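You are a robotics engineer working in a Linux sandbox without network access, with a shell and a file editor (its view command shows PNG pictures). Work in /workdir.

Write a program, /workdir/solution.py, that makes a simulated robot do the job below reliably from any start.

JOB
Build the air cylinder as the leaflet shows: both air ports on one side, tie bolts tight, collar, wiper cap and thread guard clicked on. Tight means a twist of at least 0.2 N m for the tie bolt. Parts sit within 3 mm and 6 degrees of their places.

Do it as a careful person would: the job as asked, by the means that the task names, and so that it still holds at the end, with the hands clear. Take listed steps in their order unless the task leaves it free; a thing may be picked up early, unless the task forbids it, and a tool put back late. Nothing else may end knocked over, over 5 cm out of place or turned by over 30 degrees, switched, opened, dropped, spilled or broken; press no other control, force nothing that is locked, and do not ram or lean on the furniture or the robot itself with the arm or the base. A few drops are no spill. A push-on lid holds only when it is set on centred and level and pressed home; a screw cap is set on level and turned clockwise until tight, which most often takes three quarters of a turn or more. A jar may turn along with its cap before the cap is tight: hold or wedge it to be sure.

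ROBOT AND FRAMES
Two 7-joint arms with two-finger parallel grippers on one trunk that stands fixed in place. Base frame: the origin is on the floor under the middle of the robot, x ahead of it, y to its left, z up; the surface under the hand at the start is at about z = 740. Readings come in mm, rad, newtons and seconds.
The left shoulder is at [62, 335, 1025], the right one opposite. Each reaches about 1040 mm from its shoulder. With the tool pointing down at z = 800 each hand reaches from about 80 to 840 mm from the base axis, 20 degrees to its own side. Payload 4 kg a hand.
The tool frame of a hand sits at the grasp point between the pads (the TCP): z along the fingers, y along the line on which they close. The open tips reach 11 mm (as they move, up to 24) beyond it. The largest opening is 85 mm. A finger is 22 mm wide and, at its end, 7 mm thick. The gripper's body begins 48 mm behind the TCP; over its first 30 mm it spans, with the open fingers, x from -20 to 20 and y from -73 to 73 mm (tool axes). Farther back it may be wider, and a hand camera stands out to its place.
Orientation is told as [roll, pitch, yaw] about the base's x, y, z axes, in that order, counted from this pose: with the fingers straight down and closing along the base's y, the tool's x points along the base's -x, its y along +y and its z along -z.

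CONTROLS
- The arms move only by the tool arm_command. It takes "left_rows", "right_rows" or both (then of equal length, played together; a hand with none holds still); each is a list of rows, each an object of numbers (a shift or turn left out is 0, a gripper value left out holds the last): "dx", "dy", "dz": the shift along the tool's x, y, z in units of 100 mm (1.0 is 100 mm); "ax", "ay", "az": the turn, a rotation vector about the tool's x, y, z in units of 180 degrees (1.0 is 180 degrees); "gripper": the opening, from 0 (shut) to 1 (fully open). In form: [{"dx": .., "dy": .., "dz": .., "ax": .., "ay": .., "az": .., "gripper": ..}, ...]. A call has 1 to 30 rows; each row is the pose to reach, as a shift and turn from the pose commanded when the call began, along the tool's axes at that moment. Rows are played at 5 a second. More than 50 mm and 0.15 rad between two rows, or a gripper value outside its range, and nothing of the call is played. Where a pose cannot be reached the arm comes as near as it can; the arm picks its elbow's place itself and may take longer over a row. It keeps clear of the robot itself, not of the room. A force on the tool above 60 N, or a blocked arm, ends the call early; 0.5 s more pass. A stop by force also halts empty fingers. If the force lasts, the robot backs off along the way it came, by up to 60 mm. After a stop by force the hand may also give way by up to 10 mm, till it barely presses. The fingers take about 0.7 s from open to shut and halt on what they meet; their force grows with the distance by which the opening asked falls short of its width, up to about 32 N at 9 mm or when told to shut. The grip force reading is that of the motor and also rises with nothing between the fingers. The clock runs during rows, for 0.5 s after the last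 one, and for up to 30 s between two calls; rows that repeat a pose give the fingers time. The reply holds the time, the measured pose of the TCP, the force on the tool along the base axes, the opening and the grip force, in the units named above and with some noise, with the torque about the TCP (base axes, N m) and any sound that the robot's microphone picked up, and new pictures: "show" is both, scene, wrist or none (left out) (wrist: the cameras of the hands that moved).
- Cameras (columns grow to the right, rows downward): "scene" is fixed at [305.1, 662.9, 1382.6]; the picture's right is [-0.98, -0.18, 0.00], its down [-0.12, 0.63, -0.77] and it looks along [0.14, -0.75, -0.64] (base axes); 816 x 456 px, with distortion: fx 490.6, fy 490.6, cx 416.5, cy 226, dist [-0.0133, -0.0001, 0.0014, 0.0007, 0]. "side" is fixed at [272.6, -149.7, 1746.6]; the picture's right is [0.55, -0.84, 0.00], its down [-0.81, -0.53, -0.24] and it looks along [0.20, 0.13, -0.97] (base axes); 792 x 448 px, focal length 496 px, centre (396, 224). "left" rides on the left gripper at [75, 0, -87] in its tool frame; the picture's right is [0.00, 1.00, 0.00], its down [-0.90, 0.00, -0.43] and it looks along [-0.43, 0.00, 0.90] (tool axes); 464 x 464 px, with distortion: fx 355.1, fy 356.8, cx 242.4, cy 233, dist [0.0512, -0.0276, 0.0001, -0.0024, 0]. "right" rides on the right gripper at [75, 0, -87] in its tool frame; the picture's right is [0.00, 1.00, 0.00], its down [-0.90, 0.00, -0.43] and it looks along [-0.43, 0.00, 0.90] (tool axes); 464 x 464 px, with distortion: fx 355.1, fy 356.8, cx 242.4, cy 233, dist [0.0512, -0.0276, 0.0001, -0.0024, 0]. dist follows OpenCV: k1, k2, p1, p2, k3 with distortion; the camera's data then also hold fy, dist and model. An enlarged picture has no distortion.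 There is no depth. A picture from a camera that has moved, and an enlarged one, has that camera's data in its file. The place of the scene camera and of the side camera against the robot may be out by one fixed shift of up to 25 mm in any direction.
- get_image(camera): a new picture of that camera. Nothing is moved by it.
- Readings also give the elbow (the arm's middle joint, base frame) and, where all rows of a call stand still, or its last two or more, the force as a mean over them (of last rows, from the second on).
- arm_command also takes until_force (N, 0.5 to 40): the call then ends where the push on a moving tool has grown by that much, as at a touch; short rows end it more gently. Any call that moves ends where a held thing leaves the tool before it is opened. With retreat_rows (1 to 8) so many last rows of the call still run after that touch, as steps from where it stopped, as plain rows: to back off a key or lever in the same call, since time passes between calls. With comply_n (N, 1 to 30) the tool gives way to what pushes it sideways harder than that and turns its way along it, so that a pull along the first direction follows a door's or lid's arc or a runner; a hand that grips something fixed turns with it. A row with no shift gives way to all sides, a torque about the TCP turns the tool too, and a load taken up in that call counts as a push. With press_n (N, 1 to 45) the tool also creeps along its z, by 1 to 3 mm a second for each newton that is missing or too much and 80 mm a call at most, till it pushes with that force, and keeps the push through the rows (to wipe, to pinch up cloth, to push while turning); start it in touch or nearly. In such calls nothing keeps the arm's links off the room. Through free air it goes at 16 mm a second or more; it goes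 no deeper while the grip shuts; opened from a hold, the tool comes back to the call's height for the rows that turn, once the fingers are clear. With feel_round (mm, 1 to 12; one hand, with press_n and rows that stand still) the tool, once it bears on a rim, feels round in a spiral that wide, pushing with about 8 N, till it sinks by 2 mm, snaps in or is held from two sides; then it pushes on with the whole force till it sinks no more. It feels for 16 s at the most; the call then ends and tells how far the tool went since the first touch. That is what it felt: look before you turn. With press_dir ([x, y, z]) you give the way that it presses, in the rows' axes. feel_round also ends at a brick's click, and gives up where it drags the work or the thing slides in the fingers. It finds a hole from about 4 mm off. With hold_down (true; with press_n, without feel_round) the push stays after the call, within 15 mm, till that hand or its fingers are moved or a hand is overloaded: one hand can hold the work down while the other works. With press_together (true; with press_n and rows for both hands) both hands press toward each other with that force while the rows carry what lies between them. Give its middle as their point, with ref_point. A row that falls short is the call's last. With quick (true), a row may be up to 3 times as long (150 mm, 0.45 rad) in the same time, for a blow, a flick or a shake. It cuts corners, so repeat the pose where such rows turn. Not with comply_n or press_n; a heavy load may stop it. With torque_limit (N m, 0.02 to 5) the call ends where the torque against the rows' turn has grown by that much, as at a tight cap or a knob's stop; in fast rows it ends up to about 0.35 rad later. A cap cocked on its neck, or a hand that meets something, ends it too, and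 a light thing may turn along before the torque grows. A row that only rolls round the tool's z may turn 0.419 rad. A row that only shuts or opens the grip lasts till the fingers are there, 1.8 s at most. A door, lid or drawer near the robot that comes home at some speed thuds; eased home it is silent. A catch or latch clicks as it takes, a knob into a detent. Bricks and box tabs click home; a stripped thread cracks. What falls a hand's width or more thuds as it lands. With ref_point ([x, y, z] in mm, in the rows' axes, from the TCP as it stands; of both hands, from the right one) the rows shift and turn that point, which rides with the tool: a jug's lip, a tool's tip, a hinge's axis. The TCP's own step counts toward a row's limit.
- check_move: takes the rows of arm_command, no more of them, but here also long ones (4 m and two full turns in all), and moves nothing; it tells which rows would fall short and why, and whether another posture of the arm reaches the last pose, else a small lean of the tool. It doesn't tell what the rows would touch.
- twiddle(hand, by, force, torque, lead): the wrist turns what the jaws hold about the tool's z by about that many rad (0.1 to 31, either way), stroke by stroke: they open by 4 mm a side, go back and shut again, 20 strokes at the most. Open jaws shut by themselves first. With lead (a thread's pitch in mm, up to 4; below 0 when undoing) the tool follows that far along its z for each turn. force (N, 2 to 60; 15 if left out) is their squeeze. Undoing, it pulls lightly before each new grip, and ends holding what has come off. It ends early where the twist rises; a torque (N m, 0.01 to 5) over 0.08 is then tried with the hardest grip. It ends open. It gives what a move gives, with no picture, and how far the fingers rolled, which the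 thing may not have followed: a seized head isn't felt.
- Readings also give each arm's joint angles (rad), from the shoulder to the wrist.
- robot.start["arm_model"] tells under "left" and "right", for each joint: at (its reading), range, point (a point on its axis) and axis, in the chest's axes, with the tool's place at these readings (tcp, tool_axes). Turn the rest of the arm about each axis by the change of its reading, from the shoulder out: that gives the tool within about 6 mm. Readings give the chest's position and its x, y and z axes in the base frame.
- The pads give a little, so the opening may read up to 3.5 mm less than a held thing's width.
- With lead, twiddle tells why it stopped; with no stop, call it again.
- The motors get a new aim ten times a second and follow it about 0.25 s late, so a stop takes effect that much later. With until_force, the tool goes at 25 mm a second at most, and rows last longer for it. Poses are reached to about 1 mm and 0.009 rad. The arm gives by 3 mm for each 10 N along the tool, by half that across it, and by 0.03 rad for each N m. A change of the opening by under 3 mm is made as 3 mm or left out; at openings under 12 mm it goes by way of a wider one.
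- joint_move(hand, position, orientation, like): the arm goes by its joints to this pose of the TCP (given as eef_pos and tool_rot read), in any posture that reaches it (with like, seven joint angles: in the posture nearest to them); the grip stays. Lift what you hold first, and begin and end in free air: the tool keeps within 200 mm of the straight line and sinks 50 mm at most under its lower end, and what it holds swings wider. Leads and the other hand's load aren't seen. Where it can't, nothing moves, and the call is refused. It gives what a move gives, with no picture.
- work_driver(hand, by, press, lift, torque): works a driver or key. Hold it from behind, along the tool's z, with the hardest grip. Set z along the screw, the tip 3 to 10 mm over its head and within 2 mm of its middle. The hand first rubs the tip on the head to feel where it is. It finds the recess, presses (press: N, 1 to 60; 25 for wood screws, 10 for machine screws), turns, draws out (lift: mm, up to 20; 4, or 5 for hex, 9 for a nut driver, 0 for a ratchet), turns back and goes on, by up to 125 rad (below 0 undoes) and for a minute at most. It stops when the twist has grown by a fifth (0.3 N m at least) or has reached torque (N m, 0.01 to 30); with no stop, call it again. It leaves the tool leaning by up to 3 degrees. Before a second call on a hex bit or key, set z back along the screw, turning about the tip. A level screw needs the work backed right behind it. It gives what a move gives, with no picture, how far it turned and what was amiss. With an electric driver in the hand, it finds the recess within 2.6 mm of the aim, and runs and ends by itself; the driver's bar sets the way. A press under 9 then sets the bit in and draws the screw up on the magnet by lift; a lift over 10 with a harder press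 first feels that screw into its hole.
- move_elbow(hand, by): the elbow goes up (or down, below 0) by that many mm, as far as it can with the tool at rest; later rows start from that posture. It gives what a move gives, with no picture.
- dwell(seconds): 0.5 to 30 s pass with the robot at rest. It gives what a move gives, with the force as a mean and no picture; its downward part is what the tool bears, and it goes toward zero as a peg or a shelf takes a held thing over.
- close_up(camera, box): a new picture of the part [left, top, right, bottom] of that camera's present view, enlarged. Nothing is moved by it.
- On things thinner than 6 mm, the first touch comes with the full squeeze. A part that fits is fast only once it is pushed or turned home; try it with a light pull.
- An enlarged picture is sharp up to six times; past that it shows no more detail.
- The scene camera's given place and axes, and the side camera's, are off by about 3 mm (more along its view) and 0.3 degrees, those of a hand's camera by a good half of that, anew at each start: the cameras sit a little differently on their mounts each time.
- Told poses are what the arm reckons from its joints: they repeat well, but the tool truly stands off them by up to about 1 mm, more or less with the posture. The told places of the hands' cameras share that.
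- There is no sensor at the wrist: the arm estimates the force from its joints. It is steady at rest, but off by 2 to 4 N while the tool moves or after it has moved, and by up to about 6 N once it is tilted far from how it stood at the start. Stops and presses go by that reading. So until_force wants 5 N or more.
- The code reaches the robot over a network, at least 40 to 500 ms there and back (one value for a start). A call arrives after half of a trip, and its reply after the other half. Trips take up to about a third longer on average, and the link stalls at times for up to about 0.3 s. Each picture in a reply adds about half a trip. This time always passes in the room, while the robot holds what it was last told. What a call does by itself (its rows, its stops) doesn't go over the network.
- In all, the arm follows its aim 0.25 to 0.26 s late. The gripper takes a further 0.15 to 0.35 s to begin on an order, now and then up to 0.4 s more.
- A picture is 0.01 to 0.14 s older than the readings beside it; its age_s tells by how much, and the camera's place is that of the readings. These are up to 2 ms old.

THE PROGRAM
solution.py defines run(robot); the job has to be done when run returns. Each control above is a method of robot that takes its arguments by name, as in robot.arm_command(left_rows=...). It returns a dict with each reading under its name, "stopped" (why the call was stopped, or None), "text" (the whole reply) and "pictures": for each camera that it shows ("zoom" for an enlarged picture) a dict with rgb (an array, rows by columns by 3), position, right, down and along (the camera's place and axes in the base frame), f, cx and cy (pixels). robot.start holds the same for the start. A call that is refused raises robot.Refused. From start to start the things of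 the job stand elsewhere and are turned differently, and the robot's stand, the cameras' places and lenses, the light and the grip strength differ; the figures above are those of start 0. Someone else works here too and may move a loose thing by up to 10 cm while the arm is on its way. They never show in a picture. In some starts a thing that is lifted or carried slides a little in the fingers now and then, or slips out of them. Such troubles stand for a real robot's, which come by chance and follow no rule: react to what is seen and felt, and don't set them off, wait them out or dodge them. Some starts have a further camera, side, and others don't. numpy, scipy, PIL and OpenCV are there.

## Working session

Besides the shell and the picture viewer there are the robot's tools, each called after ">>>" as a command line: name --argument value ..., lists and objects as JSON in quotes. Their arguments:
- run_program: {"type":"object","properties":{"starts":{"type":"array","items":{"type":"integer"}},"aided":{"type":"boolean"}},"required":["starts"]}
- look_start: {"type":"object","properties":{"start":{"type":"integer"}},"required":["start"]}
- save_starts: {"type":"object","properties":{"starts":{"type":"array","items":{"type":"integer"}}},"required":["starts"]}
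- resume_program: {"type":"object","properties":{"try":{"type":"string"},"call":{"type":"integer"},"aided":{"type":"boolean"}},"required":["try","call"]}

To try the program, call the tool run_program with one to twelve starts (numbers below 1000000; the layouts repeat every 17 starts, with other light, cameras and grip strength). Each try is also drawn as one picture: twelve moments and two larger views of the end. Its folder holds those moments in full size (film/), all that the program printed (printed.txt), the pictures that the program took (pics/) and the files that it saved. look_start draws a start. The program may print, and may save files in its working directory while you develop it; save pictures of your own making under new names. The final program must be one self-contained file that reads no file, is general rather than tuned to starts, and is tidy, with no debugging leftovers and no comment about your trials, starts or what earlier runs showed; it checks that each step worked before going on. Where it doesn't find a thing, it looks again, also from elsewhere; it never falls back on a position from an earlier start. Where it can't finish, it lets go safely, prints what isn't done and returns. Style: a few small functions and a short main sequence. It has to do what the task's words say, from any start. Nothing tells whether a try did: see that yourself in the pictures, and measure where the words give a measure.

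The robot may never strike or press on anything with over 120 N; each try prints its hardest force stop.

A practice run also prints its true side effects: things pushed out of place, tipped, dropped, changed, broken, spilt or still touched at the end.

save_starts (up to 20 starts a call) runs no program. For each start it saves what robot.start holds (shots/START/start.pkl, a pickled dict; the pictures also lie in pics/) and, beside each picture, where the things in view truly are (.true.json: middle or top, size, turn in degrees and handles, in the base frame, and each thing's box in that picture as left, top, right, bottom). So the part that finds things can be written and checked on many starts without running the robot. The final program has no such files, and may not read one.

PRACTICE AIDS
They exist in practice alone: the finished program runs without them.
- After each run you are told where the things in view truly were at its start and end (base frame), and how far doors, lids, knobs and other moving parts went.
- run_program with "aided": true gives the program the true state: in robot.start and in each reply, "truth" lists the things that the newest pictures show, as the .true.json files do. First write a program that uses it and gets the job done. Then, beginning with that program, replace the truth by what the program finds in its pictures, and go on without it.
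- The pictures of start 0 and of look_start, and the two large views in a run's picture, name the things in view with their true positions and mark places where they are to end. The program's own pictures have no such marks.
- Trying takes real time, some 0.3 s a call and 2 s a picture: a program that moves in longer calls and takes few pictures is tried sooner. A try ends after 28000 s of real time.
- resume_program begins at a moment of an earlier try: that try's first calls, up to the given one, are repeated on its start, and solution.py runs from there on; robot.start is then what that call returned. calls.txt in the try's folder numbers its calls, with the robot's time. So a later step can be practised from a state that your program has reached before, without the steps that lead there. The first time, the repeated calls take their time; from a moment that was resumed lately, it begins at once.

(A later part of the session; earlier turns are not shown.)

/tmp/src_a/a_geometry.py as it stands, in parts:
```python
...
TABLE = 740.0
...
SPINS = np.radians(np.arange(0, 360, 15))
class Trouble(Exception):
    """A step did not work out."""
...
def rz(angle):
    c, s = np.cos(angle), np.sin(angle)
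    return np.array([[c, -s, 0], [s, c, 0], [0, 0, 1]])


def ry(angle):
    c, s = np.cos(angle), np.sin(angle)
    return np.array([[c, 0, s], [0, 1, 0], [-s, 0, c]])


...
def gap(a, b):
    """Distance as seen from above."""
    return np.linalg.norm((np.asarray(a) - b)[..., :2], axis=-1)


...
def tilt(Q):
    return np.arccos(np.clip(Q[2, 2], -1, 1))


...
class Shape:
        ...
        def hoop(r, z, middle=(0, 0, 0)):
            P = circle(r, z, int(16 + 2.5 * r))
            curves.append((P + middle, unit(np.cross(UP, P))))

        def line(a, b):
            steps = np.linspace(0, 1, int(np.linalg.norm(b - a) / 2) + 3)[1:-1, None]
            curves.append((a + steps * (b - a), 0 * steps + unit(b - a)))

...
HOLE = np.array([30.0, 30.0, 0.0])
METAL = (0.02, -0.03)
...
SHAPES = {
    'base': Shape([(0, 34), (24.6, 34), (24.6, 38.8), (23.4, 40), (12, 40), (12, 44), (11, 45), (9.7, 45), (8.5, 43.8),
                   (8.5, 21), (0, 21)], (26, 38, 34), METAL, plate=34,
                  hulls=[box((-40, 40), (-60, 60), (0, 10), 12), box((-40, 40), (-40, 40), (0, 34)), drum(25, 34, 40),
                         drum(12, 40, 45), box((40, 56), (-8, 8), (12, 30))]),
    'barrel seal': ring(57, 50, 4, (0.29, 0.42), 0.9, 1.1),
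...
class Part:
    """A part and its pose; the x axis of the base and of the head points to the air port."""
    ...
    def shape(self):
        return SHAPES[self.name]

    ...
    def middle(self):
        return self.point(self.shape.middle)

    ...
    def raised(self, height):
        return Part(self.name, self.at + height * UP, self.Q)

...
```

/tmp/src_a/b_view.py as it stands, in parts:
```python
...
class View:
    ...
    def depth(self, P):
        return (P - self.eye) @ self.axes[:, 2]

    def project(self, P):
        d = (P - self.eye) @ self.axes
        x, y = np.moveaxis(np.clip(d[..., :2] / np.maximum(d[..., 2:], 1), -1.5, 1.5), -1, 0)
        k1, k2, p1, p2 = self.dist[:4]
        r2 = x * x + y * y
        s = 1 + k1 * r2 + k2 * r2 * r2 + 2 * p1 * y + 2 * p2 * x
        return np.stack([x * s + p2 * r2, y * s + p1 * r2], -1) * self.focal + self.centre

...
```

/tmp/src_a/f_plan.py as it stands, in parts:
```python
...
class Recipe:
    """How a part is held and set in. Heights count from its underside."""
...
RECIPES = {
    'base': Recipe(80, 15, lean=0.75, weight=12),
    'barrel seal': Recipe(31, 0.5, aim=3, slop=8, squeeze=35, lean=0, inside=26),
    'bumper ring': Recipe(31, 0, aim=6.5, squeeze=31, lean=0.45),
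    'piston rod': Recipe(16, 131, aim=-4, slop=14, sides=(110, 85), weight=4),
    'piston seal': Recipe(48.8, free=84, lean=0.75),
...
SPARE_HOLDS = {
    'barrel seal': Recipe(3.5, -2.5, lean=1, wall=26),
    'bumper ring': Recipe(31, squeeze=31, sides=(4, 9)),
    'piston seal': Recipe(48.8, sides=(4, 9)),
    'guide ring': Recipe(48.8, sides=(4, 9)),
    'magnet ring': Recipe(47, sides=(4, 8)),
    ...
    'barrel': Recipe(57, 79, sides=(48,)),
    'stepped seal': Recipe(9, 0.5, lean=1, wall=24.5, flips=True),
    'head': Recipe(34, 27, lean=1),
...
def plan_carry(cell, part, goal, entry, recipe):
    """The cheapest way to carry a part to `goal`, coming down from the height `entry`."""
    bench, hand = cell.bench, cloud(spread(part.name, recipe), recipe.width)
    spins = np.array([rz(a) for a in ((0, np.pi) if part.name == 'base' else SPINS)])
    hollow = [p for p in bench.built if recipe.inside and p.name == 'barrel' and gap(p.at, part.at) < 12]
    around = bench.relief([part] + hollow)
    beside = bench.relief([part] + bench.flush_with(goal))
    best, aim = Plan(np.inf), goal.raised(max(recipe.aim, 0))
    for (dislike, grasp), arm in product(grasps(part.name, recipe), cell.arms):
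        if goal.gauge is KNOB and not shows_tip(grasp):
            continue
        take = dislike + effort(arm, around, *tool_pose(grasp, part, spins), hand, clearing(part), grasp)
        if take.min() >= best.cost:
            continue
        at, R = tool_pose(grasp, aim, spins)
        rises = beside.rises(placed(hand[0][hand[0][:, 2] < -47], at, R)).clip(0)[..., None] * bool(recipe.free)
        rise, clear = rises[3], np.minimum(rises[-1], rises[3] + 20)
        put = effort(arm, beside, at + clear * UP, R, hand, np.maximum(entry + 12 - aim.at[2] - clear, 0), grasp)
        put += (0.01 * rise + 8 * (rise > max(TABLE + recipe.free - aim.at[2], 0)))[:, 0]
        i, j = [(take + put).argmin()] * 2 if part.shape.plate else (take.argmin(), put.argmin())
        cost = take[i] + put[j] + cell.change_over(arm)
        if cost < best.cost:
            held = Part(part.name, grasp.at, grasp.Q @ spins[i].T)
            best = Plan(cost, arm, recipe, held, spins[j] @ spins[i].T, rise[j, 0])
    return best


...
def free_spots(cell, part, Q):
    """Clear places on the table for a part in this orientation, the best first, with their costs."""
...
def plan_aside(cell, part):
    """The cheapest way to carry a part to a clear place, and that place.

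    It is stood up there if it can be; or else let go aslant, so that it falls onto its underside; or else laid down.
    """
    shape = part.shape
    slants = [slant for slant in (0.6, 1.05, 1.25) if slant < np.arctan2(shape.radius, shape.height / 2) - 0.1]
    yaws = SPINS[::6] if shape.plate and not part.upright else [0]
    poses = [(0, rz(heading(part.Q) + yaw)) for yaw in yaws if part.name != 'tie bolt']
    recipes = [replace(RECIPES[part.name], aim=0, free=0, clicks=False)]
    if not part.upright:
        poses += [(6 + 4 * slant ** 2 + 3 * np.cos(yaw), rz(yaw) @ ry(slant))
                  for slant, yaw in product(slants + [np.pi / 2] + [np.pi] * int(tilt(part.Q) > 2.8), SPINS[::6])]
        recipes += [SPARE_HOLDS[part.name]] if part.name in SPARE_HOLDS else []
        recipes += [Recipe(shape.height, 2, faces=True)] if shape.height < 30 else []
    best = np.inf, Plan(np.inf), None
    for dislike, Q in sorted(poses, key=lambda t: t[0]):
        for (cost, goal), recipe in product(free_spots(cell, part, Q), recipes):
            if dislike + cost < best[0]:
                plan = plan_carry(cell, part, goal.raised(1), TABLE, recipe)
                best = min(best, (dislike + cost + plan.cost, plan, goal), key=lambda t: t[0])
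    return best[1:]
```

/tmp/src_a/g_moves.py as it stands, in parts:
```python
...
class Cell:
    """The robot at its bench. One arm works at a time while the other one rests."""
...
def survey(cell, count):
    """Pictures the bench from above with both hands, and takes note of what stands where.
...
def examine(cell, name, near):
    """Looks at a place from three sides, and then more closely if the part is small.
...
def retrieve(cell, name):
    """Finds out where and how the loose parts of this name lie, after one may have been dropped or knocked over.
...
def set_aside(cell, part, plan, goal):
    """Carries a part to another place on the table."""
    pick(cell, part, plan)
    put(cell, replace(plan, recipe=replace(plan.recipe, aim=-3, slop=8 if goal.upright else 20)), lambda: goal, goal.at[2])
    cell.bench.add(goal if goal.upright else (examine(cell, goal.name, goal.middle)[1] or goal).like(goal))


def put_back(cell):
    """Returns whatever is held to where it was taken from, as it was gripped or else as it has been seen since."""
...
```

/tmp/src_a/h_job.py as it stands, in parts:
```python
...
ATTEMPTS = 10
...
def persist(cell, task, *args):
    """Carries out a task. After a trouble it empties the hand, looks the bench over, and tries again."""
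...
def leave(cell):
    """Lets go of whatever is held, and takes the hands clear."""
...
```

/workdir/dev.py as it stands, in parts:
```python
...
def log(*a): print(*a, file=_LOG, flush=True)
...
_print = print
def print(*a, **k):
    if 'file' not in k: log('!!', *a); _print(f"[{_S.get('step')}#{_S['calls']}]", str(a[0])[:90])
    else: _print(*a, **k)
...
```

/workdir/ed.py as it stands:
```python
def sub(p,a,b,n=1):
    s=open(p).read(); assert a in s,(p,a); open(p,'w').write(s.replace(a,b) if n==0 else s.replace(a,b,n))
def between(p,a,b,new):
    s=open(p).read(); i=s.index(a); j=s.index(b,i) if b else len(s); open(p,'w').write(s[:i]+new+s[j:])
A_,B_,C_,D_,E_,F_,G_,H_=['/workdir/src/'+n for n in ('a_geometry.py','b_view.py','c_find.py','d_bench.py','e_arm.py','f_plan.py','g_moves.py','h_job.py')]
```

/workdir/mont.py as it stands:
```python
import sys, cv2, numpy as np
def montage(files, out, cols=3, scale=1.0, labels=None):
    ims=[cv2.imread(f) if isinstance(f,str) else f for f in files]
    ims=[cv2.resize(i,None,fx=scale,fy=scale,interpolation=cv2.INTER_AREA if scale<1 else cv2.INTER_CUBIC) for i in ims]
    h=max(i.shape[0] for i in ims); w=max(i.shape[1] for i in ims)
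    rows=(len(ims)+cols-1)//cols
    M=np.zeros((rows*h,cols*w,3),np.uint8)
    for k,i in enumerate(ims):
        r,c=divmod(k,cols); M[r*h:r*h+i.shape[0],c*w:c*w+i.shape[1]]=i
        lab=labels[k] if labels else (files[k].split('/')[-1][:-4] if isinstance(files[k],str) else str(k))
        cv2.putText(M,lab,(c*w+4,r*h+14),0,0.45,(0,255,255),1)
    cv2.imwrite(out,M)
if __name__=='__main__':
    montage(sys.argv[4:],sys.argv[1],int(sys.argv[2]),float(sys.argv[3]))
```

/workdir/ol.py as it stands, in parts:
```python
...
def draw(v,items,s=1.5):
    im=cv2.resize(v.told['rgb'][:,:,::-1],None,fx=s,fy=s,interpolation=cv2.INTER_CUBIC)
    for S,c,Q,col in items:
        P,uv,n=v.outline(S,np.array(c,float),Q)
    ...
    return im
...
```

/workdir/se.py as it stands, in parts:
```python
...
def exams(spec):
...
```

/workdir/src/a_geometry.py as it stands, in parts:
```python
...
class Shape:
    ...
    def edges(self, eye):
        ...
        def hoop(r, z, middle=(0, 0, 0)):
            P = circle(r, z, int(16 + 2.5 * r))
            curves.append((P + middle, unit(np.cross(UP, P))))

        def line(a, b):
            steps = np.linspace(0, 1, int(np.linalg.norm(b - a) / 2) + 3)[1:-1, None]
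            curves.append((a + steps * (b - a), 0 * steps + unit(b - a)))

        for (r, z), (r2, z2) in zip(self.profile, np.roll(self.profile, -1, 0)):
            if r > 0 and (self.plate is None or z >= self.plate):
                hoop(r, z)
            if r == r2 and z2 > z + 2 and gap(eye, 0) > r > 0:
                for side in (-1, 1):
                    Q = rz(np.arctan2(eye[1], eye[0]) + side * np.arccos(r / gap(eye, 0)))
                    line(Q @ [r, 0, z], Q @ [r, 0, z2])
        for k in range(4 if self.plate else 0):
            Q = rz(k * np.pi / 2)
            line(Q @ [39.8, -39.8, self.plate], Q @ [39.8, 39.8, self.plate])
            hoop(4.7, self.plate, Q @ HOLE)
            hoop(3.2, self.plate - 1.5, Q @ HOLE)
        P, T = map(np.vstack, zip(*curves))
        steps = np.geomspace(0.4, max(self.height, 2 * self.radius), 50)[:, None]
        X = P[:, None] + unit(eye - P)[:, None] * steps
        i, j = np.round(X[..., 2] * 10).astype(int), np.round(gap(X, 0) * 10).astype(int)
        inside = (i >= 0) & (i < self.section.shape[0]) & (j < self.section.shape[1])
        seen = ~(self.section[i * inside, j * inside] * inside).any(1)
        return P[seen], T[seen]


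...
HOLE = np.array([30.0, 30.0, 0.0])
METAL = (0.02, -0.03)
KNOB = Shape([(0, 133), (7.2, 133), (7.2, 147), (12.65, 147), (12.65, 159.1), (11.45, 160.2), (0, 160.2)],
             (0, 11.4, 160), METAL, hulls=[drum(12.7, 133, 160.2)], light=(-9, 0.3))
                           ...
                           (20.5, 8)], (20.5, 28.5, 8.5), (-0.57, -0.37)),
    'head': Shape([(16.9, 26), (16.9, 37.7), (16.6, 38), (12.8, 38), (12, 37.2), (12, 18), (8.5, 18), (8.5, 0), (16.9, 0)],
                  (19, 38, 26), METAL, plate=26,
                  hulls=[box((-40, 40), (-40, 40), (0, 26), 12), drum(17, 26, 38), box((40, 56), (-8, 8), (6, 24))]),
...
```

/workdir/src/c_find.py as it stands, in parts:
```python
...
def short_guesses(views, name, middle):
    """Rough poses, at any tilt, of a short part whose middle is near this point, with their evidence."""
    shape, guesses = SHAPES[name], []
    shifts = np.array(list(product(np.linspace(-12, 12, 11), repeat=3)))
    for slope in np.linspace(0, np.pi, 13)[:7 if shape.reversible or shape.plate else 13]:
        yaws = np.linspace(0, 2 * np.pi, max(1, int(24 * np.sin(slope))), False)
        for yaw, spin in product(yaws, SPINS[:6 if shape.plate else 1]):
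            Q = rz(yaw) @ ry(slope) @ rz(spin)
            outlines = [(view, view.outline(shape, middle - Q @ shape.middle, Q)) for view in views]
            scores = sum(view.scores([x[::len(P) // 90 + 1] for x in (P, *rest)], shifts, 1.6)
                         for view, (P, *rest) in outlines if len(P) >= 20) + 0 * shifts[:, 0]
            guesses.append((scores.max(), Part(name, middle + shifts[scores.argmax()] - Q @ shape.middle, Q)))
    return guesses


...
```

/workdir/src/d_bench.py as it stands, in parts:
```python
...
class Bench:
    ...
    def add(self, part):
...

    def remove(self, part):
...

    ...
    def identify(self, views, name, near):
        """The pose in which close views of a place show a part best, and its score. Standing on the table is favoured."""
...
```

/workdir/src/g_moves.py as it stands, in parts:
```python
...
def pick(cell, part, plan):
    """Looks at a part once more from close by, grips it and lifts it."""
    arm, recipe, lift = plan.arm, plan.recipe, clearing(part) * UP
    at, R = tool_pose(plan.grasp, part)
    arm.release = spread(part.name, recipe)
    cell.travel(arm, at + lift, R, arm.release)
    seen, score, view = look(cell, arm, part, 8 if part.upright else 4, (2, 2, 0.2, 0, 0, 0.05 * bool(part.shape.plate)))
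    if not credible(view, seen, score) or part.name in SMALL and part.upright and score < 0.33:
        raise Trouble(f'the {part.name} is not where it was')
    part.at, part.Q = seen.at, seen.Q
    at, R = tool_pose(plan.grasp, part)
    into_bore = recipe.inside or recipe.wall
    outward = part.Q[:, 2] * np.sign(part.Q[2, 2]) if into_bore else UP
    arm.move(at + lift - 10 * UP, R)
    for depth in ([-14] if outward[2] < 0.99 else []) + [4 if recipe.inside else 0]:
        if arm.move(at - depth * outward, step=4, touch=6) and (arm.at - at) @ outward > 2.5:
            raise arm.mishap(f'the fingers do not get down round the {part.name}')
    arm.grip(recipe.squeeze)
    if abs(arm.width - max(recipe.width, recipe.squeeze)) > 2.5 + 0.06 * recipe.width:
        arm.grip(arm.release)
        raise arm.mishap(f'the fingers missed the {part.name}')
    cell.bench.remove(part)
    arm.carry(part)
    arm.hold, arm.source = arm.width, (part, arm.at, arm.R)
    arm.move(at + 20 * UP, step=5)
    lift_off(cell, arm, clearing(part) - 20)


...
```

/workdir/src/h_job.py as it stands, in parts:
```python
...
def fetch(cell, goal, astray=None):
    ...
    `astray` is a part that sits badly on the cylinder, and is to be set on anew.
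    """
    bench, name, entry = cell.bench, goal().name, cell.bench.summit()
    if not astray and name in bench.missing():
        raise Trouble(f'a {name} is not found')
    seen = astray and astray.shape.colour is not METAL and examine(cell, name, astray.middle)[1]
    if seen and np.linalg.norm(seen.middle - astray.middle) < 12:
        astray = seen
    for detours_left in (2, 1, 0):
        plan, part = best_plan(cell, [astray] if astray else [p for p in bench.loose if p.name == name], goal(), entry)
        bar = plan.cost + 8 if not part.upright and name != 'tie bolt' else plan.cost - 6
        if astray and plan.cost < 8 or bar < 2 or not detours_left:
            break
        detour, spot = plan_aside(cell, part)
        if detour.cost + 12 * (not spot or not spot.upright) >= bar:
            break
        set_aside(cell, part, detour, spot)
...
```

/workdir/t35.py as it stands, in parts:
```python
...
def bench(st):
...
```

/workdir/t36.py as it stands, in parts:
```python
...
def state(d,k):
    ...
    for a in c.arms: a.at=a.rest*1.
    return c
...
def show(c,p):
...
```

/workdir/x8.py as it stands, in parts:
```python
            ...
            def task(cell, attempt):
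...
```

```bash
cd /workdir && python3 - <<'E'
from ed import *
sub(E_ if False else F_,"'stepped seal': Recipe(9, 0.5, lean=1, wall=24.5, flips=True),","'stepped seal': Recipe(6.5, 3.5, lean=1, wall=24.5, flips=True),")
sub(G_,"arm.hold, arm.source = arm.width, (part, arm.at, arm.R)","arm.hold, arm.source = min(arm.width, recipe.width), (part, arm.at, arm.R)")
# the underside of the head
sub(A_,'''        for (r, z), (r2, z2) in zip(self.profile, np.roll(self.profile, -1, 0)):
            if r > 0 and (self.plate is None or z >= self.plate):
                hoop(r, z)
''','''        side = 1 if eye[2] > self.middle[2] else -1
        face = self.plate and (self.plate if side > 0 else SPIGOT)
        for (r, z), (r2, z2) in zip(self.profile, np.roll(self.profile, -1, 0)):
            if r > 0 and (face is None or side * (z - face) >= 0):
                hoop(r, z)
''')
sub(A_,'''                for side in (-1, 1):
                    Q = rz(np.arctan2(eye[1], eye[0]) + side * np.arccos(r / gap(eye, 0)))
''','''                for flank in (-1, 1):
                    Q = rz(np.arctan2(eye[1], eye[0]) + flank * np.arccos(r / gap(eye, 0)))
''')
sub(A_,'''            line(Q @ [39.8, -39.8, self.plate], Q @ [39.8, 39.8, self.plate])
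            hoop(4.7, self.plate, Q @ HOLE)
            hoop(3.2, self.plate - 1.5, Q @ HOLE)
''','''            line(Q @ [39.8, -39.8, face], Q @ [39.8, 39.8, face])
            for r, z in ((4.7, face), (3.2, face - 1.5)) if side > 0 else [(3.2, face)]:
                hoop(r, z, Q @ HOLE)
''')
sub(A_,"METAL = (0.02, -0.03)\n","SPIGOT = 6  # how far the head reaches below its plate\nMETAL = (0.02, -0.03)\n")
sub(C_,"[:7 if shape.reversible or shape.plate else 13]","[:7 if shape.reversible else 13]")
sub(F_,"((0, np.pi) if part.name == 'base' else SPINS)","((0, np.pi) if recipe.width == RECIPES['base'].width else SPINS)")
sub(F_,"3 * np.cos(yaw), rz(yaw) @ ry(slant))","3 * np.cos(yaw), rz(yaw) @ ry(slant) @ rz(np.pi))")
sub(F_,'''        recipes += [Recipe(shape.height, 2, faces=True)] if shape.height < 30 else []
''','''        recipes += [Recipe(shape.height, 2, faces=True)] if shape.height < 30 else []
        recipes += [replace(RECIPES['base'], lean=1, flips=True)] if shape.plate else []
''')
E
grep -n "DROP head" -A12 runs/063_start203/log.txt | cut -c1-150;  grep "<< identify head" runs/063_start203/log.txt | cut -c1-170; head -30 runs/063_start203/calls.txt | cut -c1-120; cat build.py
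```

```text
1191:!! DROP head k 0.22 [ 555.5  -264.69  963.1 ]
1192-  #864 arm_c r t2652.2 n7  p[555.7, -144.0, 1013.9] F[1.8, -1.6, 0.5] w37.1 HEARD thud
1193-  #865 arm_c r t2654.4 n4  p[555.7, -144.1, 1014.0] F[1.9, -1.7, 0.7] w0.0
1194-  #866 joint r t2658.4 n0  p[557.2, -14.2, 1011.9] F[2.7, -2.6, 0.3] w0.0
1195-  #867 arm_c r t2660.8 n4  p[557.1, -14.4, 1012.2] F[2.5, -2.6, 0.3] w41.3
1196-!! Trouble: the head slipped out of the fingers
1197->> survey 
1198-  #868 joint r t2664.7 n0  p[239.6, -329.9, 1120.0] F[4.5, -1.2, 0.5] w41.3
1199-  #869 arm_c r t2666.9 n2 until_force=12 p[240.0, -329.7, 1120.0] F[4.6, -1.1, 0.4] w85.1
1200-  #870 joint l t2670.2 n0  p[419.4, 179.2, 1078.9] F[1.2, -1.2, 1.6] w85.1
1201-  #871 arm_c l t2671.6 n2 until_force=12 p[419.3, 179.9, 1078.9] F[1.2, -1.0, 1.5] w85.1
1202-  #872 get_image left
1203-  #873 joint l t2675.3 n0  p[669.6, 179.2, 1078.7] F[2.1, -0.7, 2.3] w85.1
<< identify head near [ 580. -212.  759.] views 3 score 0.29 (array([ 583.81, -207.5 ,  759.  ]), array([0., 0., 1.])) 41s
<< identify head near [ 587. -206.  752.] views 3 score 0.28 (array([ 583.77, -208.01,  759.  ]), array([0., 0., 1.])) 42s
<< identify head near [ 587. -258.  752.] views 3 score 0.27 (array([ 579.43, -213.14,  759.  ]), array([0., 0., 1.])) 27s
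<< identify head near [ 543. -230.  744.] views 3 score 0.26 (array([ 579.5 , -213.67,  759.  ]), array([0., 0., 1.])) 26s
<< identify head near [ 530. -324.  759.] views 3 score 0.06 (array([ 580.84, -265.55,  759.  ]), array([0., 0., 1.])) 38s
<< identify head near [ 581. -209.  759.] views 3 score 0.30 (array([ 583.58, -207.88,  759.  ]), array([0., 0., 1.])) 27s
<< identify head near [ 587. -222.  744.] views 3 score 0.28 (array([ 583.78, -207.22,  759.  ]), array([0., 0., 1.])) 36s
<< identify head near [ 611. -178.  744.] views 3 score 0.28 (array([ 579.38, -215.37,  759.  ]), array([0., 0., 1.])) 33s
<< identify head near [ 611. -266.  744.] views 3 score 0.26 (array([ 579.33, -213.1 ,  759.  ]), array([0., 0., 1.])) 38s
<< identify head near [ 530. -324.  759.] views 3 score 0.06 (array([ 580.84, -265.55,  759.  ]), array([0., 0., 1.])) 31s
<< identify head near [ 581. -209.  764.] views 3 score 0.30 (array([ 579.38, -213.46,  759.  ]), array([0., 0., 1.])) 32s
<< identify head near [ 587. -222.  744.] views 3 score 0.27 (array([ 579.26, -213.34,  759.  ]), array([0., 0., 1.])) 36s
<< identify head near [ 563. -178.  744.] views 3 score 0.27 (array([ 579.98, -214.5 ,  759.  ]), array([0., 0., 1.])) 16s
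<< identify head near [ 543. -246.  744.] views 3 score 0.28 (array([ 579.33, -207.58,  759.  ]), array([0., 0., 1.])) 17s
<< identify head near [ 530. -324.  759.] views 3 score 0.06 (array([ 573.94, -270.88,  759.  ]), array([0., 0., 1.])) 20s
1 1.7 s move_elbow
2 3.8 s move_elbow
3 12.7 s joint_move
4 14.2 s arm_command
5 22.8 s joint_move
6 24.2 s arm_command
7 27.5 s joint_move
8 28.9 s arm_command
9 29.5 s get_image
10 32.6 s joint_move
11 34.0 s arm_command
12 34.5 s get_image
13 38.4 s joint_move
14 40.0 s arm_command
15 40.5 s get_image
16 45.4 s joint_move
17 46.8 s arm_command
18 50.4 s joint_move
19 51.8 s arm_command
20 52.3 s get_image
21 55.5 s joint_move
22 56.9 s arm_command
23 57.4 s get_image
24 60.9 s joint_move
25 62.3 s arm_command
26 62.8 s get_image
27 100.0 s joint_move
28 103.7 s arm_command
29 104.2 s close_up
30 106.1 s arm_command
# usage: build.py [final] [skip] [last=N] [resume=runs/dir:step]
import sys,glob,pickle
a=dict((x.split('=')+[1])[:2] for x in sys.argv[1:])
s=''.join(open(f).read() for f in sorted(glob.glob('/workdir/src/*.py')))
if 'final' not in a:
    res=None
    if 'resume' in a:
        d,k=a['resume'].split(':'); res=pickle.load(open(d+'/dev.pkl','rb'))['states'][int(k)]; print('resume at call',res['call'])
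    s+=f"\n\nSKIP={'skip' in a}; LAST={a.get('last',99)}; RESUME={res!r}\n"+open('/workdir/dev.py').read()
    if 'extra' in a: s+=open(a['extra']).read()
compile(s,'solution.py','exec'); open('/workdir/solution.py','w').write(s); print(len(s.split('\n')),'lines')
```

```bash
cd /workdir && python3 - <<'E'
from ed import *
sub(A_,"(12, 37.2), (12, 18), (8.5, 18), (8.5, 0), (16.9, 0)],\n                  (19, 38, 26), METAL, plate=26,","(12, 37.2), (12, 18), (8.5, 18), (8.5, 0), (19.5, 0),\n                   (20.3, 0.8), (20.3, SPIGOT), (16.9, SPIGOT)], (19, 38, 26), METAL, plate=26,")
E
cat > t46.py <<'E'
from se import *
import time
ims=[];labs=[]
for spec in sys.argv[1:]:
  for r,e,vs,b in list(exams(spec))[:2]:
    t=time.time(); s,p=b.identify(vs,e['name'],e['near']); print(r,e['call'],e['name'],round(e['score'],2),'->',round(s,2),p.middle,p.Q[:,2],p.Q[:,0],f'{time.time()-t:.0f}s',flush=True)
    for v in vs:
        im=ol.draw(v,[(p.shape,p.at,p.Q,(0,255,0))],2.0); u=(v.project(p.middle)*2).astype(int); h=int(2*v.focal[0]/v.depth(p.at)*65); u=np.clip(u,h,len(im)-h)
        ims.append(cv2.resize(im[u[1]-h:u[1]+h,u[0]-h:u[0]+h],(500,500))); labs.append(f'{r} {s:.2f}')
montage(ims,'m1.png',3,1.0,labs)
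E
python3 t46.py 063_203:880:1000
```

```text
063_203 916 head 0.29 -> 0.64 [ 581.55 -210.71  758.83] [ 0.01 -0.   -1.  ] [ 1.   -0.09  0.01] 20s
063_203 928 head 0.28 -> 0.65 [ 581.76 -210.94  758.52] [ 0. -0. -1.] [ 1.   -0.09  0.  ] 20s
```

View /workdir/m1.png

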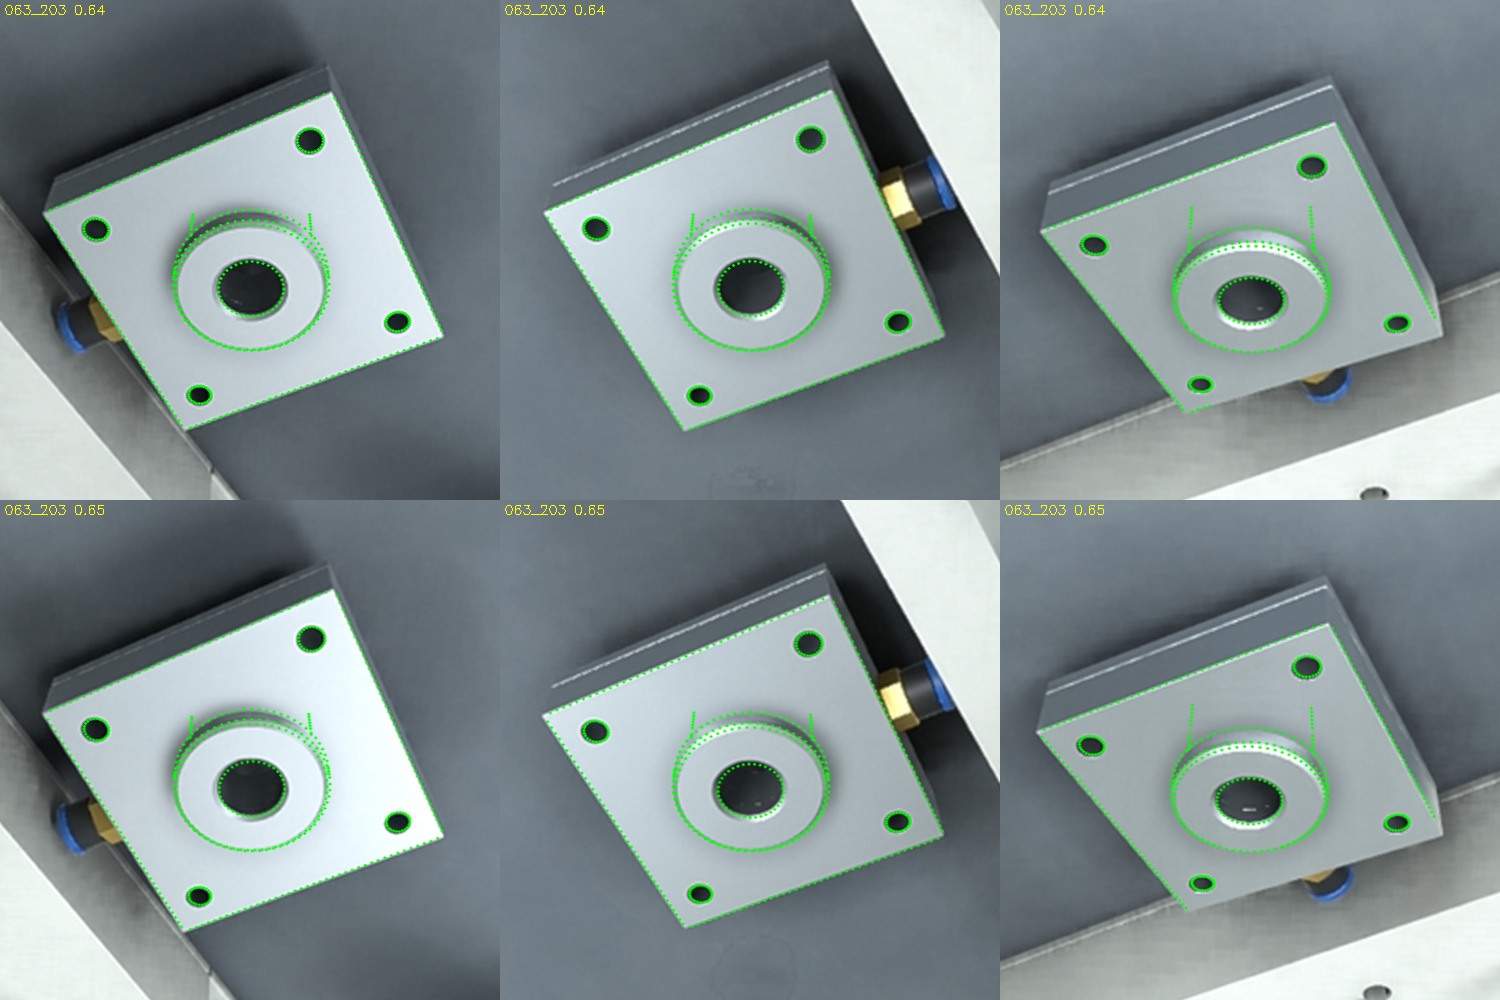

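```bash
cd /workdir && python3 - <<'E'
from ed import *
sub(A_,'''        side = 1 if eye[2] > self.middle[2] else -1
        face = self.plate and (self.plate if side > 0 else SPIGOT)
        for (r, z), (r2, z2) in zip(self.profile, np.roll(self.profile, -1, 0)):
            if r > 0 and (face is None or side * (z - face) >= 0):
                hoop(r, z)
            if r == r2 and z2 > z + 2 and gap(eye, 0) > r > 0:
                for flank in (-1, 1):
                    Q = rz(np.arctan2(eye[1], eye[0]) + flank * np.arccos(r / gap(eye, 0)))
''','''        above = eye[2] > self.middle[2]
        face = self.plate if above else SPIGOT
        profile = np.array([(r, z) for r, z in self.profile if not self.plate or (z >= face if above else z <= face)])
        for (r, z), (r2, z2) in zip(profile, np.roll(profile, -1, 0)):
            if r > 0:
                hoop(r, z)
            if r == r2 and z2 > z + 2 and gap(eye, 0) > r > 0:
                for side in (-1, 1):
                    Q = rz(np.arctan2(eye[1], eye[0]) + side * np.arccos(r / gap(eye, 0)))
''')
sub(A_,"((4.7, face), (3.2, face - 1.5)) if side > 0 else","((4.7, face), (3.2, face - 1.5)) if above else")
E
sed -n 88,132p src/a_geometry.py
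cat > t47.py <<'E'
from t36 import *
c=state('063_start203',12); b=c.bench
for mid,yaw in (((581.5,-210.7,759),-0.09),((450,150,759),1.0),((400,-250,759),2.6),((760,-330,759),-2)):
    for p in [p for p in b.loose if p.name=='head']: b.remove(p)
    Q=rz(yaw)@np.diag([1.,-1,-1]); p=Part('head',np.array(mid)-Q@SHAPES['head'].middle,Q); b.add(p)
    for k in range(3):
        s,g_=show(c,p); print(mid,s,g_ and g_.Q[:,0],flush=True)
        if g_ is None or g_.upright: break
        b.remove(p); p=g_; b.add(p)
E
python3 t47.py
```

```text
    P = np.array(list(product(*axes)))
    return P[((P == P.min(0)) | (P == P.max(0))).any(1)]


# ---------------------------------------------------------------- the parts

class Shape:
    """A turned profile (radius, height), on a square plate with four bolt holes if `plate` is its top."""

    def __init__(self, profile, face, colour, hulls=None, plate=None, light=None):
        self.profile, self.plate = np.array(profile, float), plate
        self.radius, self.height = self.profile.max(0)
        self.face, self.colour, self.light = face, colour, light or (-0.5 if colour is METAL else -1.2, 9)
        self.hulls = hulls or [drum(self.radius, 0, self.height)]
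        self.middle = self.height / 2 * UP
        self.reversible = {(r, round(self.height - z, 1)) for r, z in profile} == {(r, round(z, 1)) for r, z in profile}
        section = np.zeros((int(self.height * 10) + 3, int(self.radius * 10) + 3), np.uint8)
        cv2.fillPoly(section, [np.round(self.profile * 10).astype(np.int32)], 1)
        self.section = cv2.erode(section, np.ones((3, 3)))

    def edges(self, eye):
        """Points and tangents of the edges that are seen from `eye`, in the part's own frame."""
        curves = []

        def hoop(r, z, middle=(0, 0, 0)):
            P = circle(r, z, int(16 + 2.5 * r))
            curves.append((P + middle, unit(np.cross(UP, P))))

        def line(a, b):
            steps = np.linspace(0, 1, int(np.linalg.norm(b - a) / 2) + 3)[1:-1, None]
            curves.append((a + steps * (b - a), 0 * steps + unit(b - a)))

        above = eye[2] > self.middle[2]
        face = self.plate if above else SPIGOT
        profile = np.array([(r, z) for r, z in self.profile if not self.plate or (z >= face if above else z <= face)])
        for (r, z), (r2, z2) in zip(profile, np.roll(profile, -1, 0)):
            if r > 0:
                hoop(r, z)
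            if r == r2 and z2 > z + 2 and gap(eye, 0) > r > 0:
                for side in (-1, 1):
                    Q = rz(np.arctan2(eye[1], eye[0]) + side * np.arccos(r / gap(eye, 0)))
                    line(Q @ [r, 0, z], Q @ [r, 0, z2])
        for k in range(4 if self.plate else 0):
            Q = rz(k * np.pi / 2)
            line(Q @ [39.8, -39.8, face], Q @ [39.8, 39.8, face])
(581.5, -210.7, 759) left cost 2.8 w 80 z [ 0.29 -0.03 -0.96] -> [472.  121.5 759. ] tilt 3.14 10s [-1.  0.  0.]
(581.5, -210.7, 759) right cost 6.4 w 80 z [ 0.84  0.   -0.54] -> [ 441.  -142.5  780. ] tilt 1.57 10s [ 0. -0.  1.]
(581.5, -210.7, 759) left cost 6.0 w 34 z [ 0.83 -0.15 -0.55] -> [472.  121.5 759. ] tilt 0.00 5s [-0.89 -0.45  0.  ]
(450, 150, 759) left cost 4.8 w 80 z [-0.45 -0.71 -0.54] -> [453.  133.5 780. ] tilt 1.57 9s [ 0. -0.  1.]
(450, 150, 759) left cost 5.2 w 34 z [ 0.54  0.22 -0.81] -> [472.  121.5 759. ] tilt 0.00 5s [-0.45  0.89  0.  ]
(400, -250, 759) right cost 8.2 w 80 z [ 0.48 -0.29 -0.83] -> [448.  164.5 780. ] tilt 1.57 9s [-0. -0.  1.]
(400, -250, 759) left cost 3.4 w 34 z [-0.18 -0.73 -0.66] -> [472.  121.5 759. ] tilt 0.00 4s [0.89 0.45 0.  ]
(760, -330, 759) right cost 2.4 w 80 z [ 0.  0. -1.] -> [472.  121.5 759. ] tilt 3.14 10s [-1.  0.  0.]
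(760, -330, 759) right cost 6.4 w 80 z [ 0.84  0.   -0.54] -> [ 441.  -142.5  780. ] tilt 1.57 10s [ 0. -0.  1.]
(760, -330, 759) left cost 6.0 w 34 z [ 0.83 -0.15 -0.55] -> [472.  121.5 759. ] tilt 0.00 5s [-0.89 -0.45  0.  ]
```

```bash
cd /workdir && python3 - <<'E'
from ed import *
sub(H_,"for detours_left in (2, 1, 0):","for detours_left in (3, 2, 1, 0):")
E
cat > x16.py <<'E'

# experiment: resume after a drop, as a second attempt
RESUME['call'] = CALL
_mount0 = mount
def _persist(cell, task, *args):
    first = not _S.get('begun'); _S['begun'] = True
    for attempt in range(first, ATTEMPTS):
        try:
            if first and attempt == 1: cell.bench.remove([p for p in cell.bench.loose if p.name == args[0]][0])
            put_back(cell)
            if attempt: survey(cell, attempt - 1)
            return task(cell, attempt, *args)
        except cell.faults as fault:
            print(f'Trouble: {fault}')
    raise Trouble('it went wrong too often')
E
(echo "CALL=867"; cat x16.py) > /tmp/x.py; python3 build.py skip last=13 resume=runs/063_start203:12 extra=/tmp/x.py
```

```text
resume at call 853
2063 lines
```

>>> resume_program --try "063_start203" --call 867

```text
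start 203: the program ran to its end; ended at 2965 s after 105 calls; force stops 0; side effects: none; picture: runs/064_start203/film.png
truly, at the start (base frame, mm): cylinder base middle [557.0, -6.0, 762.0], turned 179.0 degrees; barrel seal middle [665.0, -90.0, 755.0], turned -90.0 degrees; bumper ring middle [710.0, 132.0, 744.0], turned -137.0 degrees; piston rod middle [810.0, -404.0, 756.0], turned 81.0 degrees; piston seal middle [539.0, 122.0, 744.0], turned -74.0 degrees; guide ring middle [545.0, -179.0, 745.0], turned 94.0 degrees; magnet ring middle [635.0, 116.0, 744.0], turned -174.0 degrees; piston seal middle [445.0, -102.0, 744.0], turned -143.0 degrees; piston disc middle [406.0, -313.0, 744.0], turned 63.0 degrees; cylinder barrel middle [699.0, 29.0, 788.0], turned -76.0 degrees; stepped seal middle [447.0, 124.0, 745.0], turned 79.0 degrees; cylinder head middle [523.0, -320.0, 759.0], turned -115.0 degrees; guide bush middle [376.0, -8.0, 753.0], turned 178.0 degrees; tie bolt middle [666.0, -161.0, 826.0], turned -90.0 degrees; tie bolt middle [666.0, -217.0, 826.0], turned -90.0 degrees; tie bolt middle [666.0, -273.0, 826.0], turned -90.0 degrees
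truly, at the end (base frame, mm): cylinder base middle [557.0, -6.0, 762.0], turned 179.0 degrees; barrel seal middle [557.0, -13.0, 776.0], turned 134.0 degrees; bumper ring middle [557.0, -14.0, 784.0], turned 32.0 degrees; piston rod middle [557.0, -14.0, 852.0], turned 168.0 degrees; piston seal middle [557.0, -14.0, 798.0], turned -77.0 degrees; guide ring middle [558.0, -14.0, 808.0], turned -160.0 degrees; magnet ring middle [558.0, -13.0, 817.0], turned 168.0 degrees; piston seal middle [557.0, -14.0, 825.0], turned -136.0 degrees; piston disc middle [557.0, -14.0, 834.0], turned -21.0 degrees; cylinder barrel middle [557.0, -13.0, 826.0], turned -136.0 degrees; stepped seal middle [557.0, -13.0, 873.0], turned -147.0 degrees; cylinder head middle [558.0, -6.0, 890.0], turned 180.0 degrees; guide bush middle [376.0, -8.0, 753.0], turned 178.0 degrees; tie bolt middle [666.0, -161.0, 826.0], turned -90.0 degrees; tie bolt middle [527.0, 17.0, 850.0], turned 176.0 degrees; tie bolt middle [666.0, -273.0, 826.0], turned -90.0 degrees
[14#970] Not done: set in tie bolt 2; set in tie bolt 3; set in tie bolt 4; tighten the tie bolts; 
MB 322 t 2964.6 real 179 calls 972
```

```bash
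cd /workdir && grep ">> pick\|ident\|!!\|plan_aside\|HEARD\|STOP\|<< insp" runs/064_start203/log.txt | cut -c1-190
```

```text
<< inspect None
<< inspect None
<< identify head near [ 426. -355.  759.] views 3 score 0.76 (array([ 426.89, -356.28,  759.  ]), array([0., 0., 1.])) 18s
>> pick head [ 426.89 -356.28  740.  ] right cost 0.9 lean 0.15 rise 0
  #930 arm_c r t2860.7 n27 until_force=6 p[560.1, -16.9, 924.4] F[3.4, -1.4, -0.1] w33.6 STOP stopped in row 27 (right hand): the force on the tool changed by as mu
<< inspect (array([0.64, 0.65, 0.5 ]), array([ 0.1, -0.1, -0. ]))
>> pick tie bolt [ 667.49 -218.25  745.5 ] right cost 1.5 lean 0.3 rise 0
  #963 arm_c r t2934.4 n30 until_force=6 p[523.7, 17.5, 942.8] F[0.9, -2.3, 2.0] w24.3 STOP stopped in row 30 (right hand): the force on the tool changed by as mu
<< inspect (array([0.08, 0.14, 1.4 ]), array([ 0.2, -0.2,  0. ]))
!! Not done: set in tie bolt 2; set in tie bolt 3; set in tie bolt 4; tighten the tie bolts; mount the guide bush; mount the wiper cap; mount the thread guard
```

View /workdir/runs/064_start203/film.png

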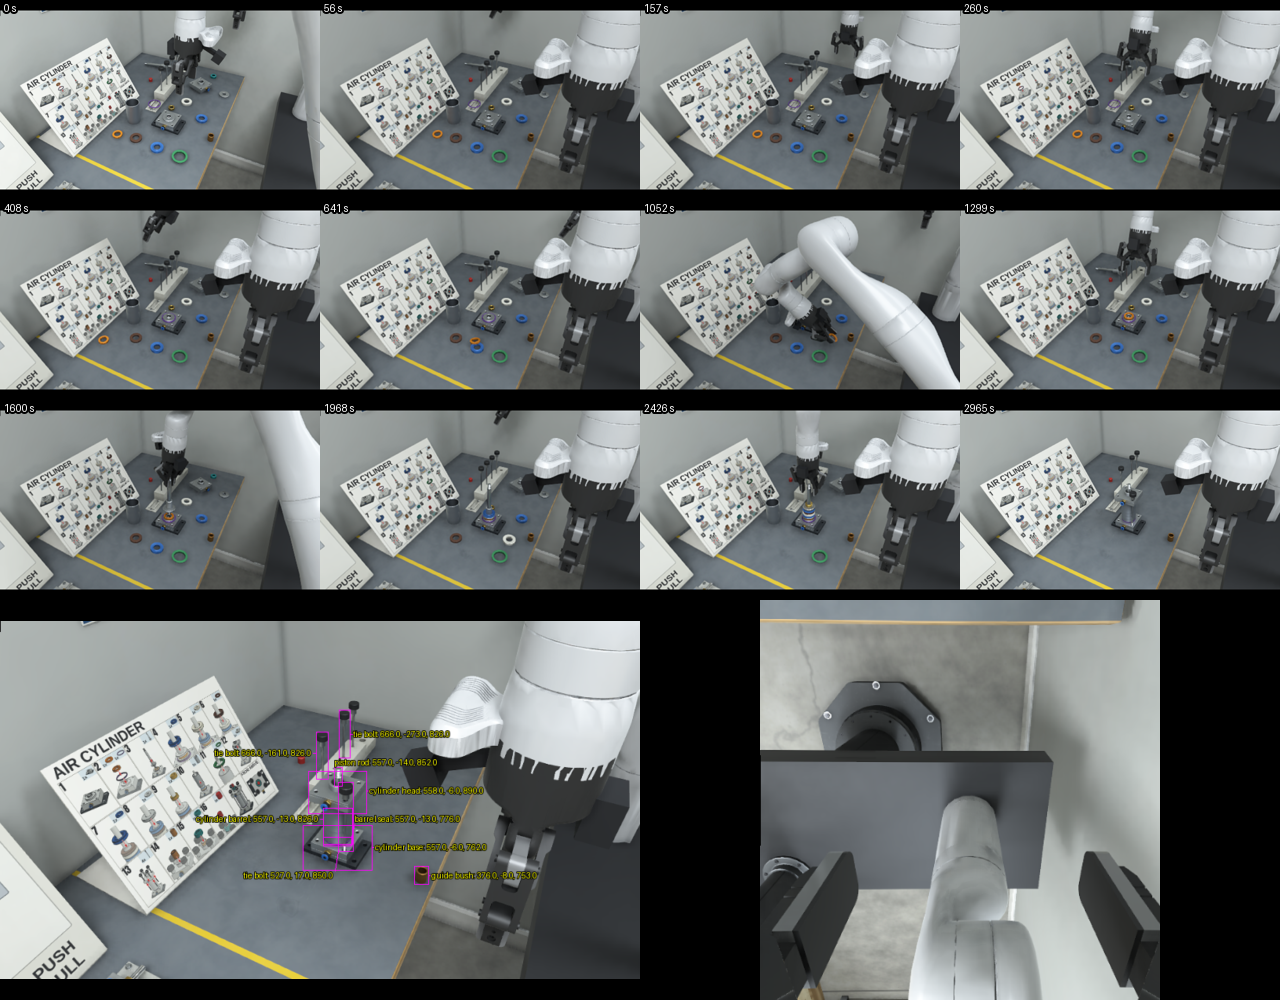

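```bash
cd /workdir && cat > x17.py <<'E'

# experiment: turn parts over, then let the program right them
def _flip(cell, name):
    b = cell.bench
    for slant in ((np.pi / 2, np.pi) if name == 'head' else (2.3,)):
        part = [p for p in b.loose if p.name == name][0]
        recipes = [replace(RECIPES['base'], lean=1, flips=True)] if name == 'head' else [SPARE_HOLDS[name]]
        best = np.inf, None, None
        for yaw in SPINS[::3]:
            Q = rz(yaw) @ ry(slant) @ rz(np.pi)
            for (cost, goal), recipe in product(free_spots(cell, part, Q)[:2], recipes):
                plan = plan_carry(cell, part, goal.raised(1), TABLE, recipe)
                best = min(best, (cost + plan.cost, plan, goal), key=lambda t: t[0])
        log('FLIP', name, slant, best[0]); set_aside(cell, part, *best[1:])
        part = [p for p in b.loose if p.name == name][0]; _print('flipped', name, round(tilt(part.Q), 2))
def _right(cell, attempt, name):
    b = cell.bench
    if attempt == 0: b.remove([p for p in b.loose if p.name == name][0]); survey(cell, 0)
    retrieve(cell, name)
    for k in range(4):
        part = [p for p in b.loose if p.name == name][0]
        _print(name, 'tilt', round(tilt(part.Q), 2), part.middle.round())
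        if part.upright:
            if k == 0: return
            s, seen = examine(cell, name, part.middle); _print('check', round(s, 2), round(tilt(seen.Q), 2))
            if seen.upright: return
            raise Trouble('not upright')
        plan, spot = plan_aside(cell, part)
        if plan.arm is None: raise Trouble('no plan')
        set_aside(cell, part, plan, spot)
    raise Trouble('still not upright')
def _run(robot):
    cell = Cell(robot); persist(cell, get_ready)
    for name in ('head', 'stepped seal'):
        try: _flip(cell, name)
        except Exception as e: _print('flip failed', name, repr(e)); put_back(cell)
        try: persist(cell, _right, name)
        except Trouble as e: _print('FAILED', name)
    leave(cell)
ATTEMPTS = 4
E
python3 build.py skip extra=x17.py
```

```text
2087 lines
```

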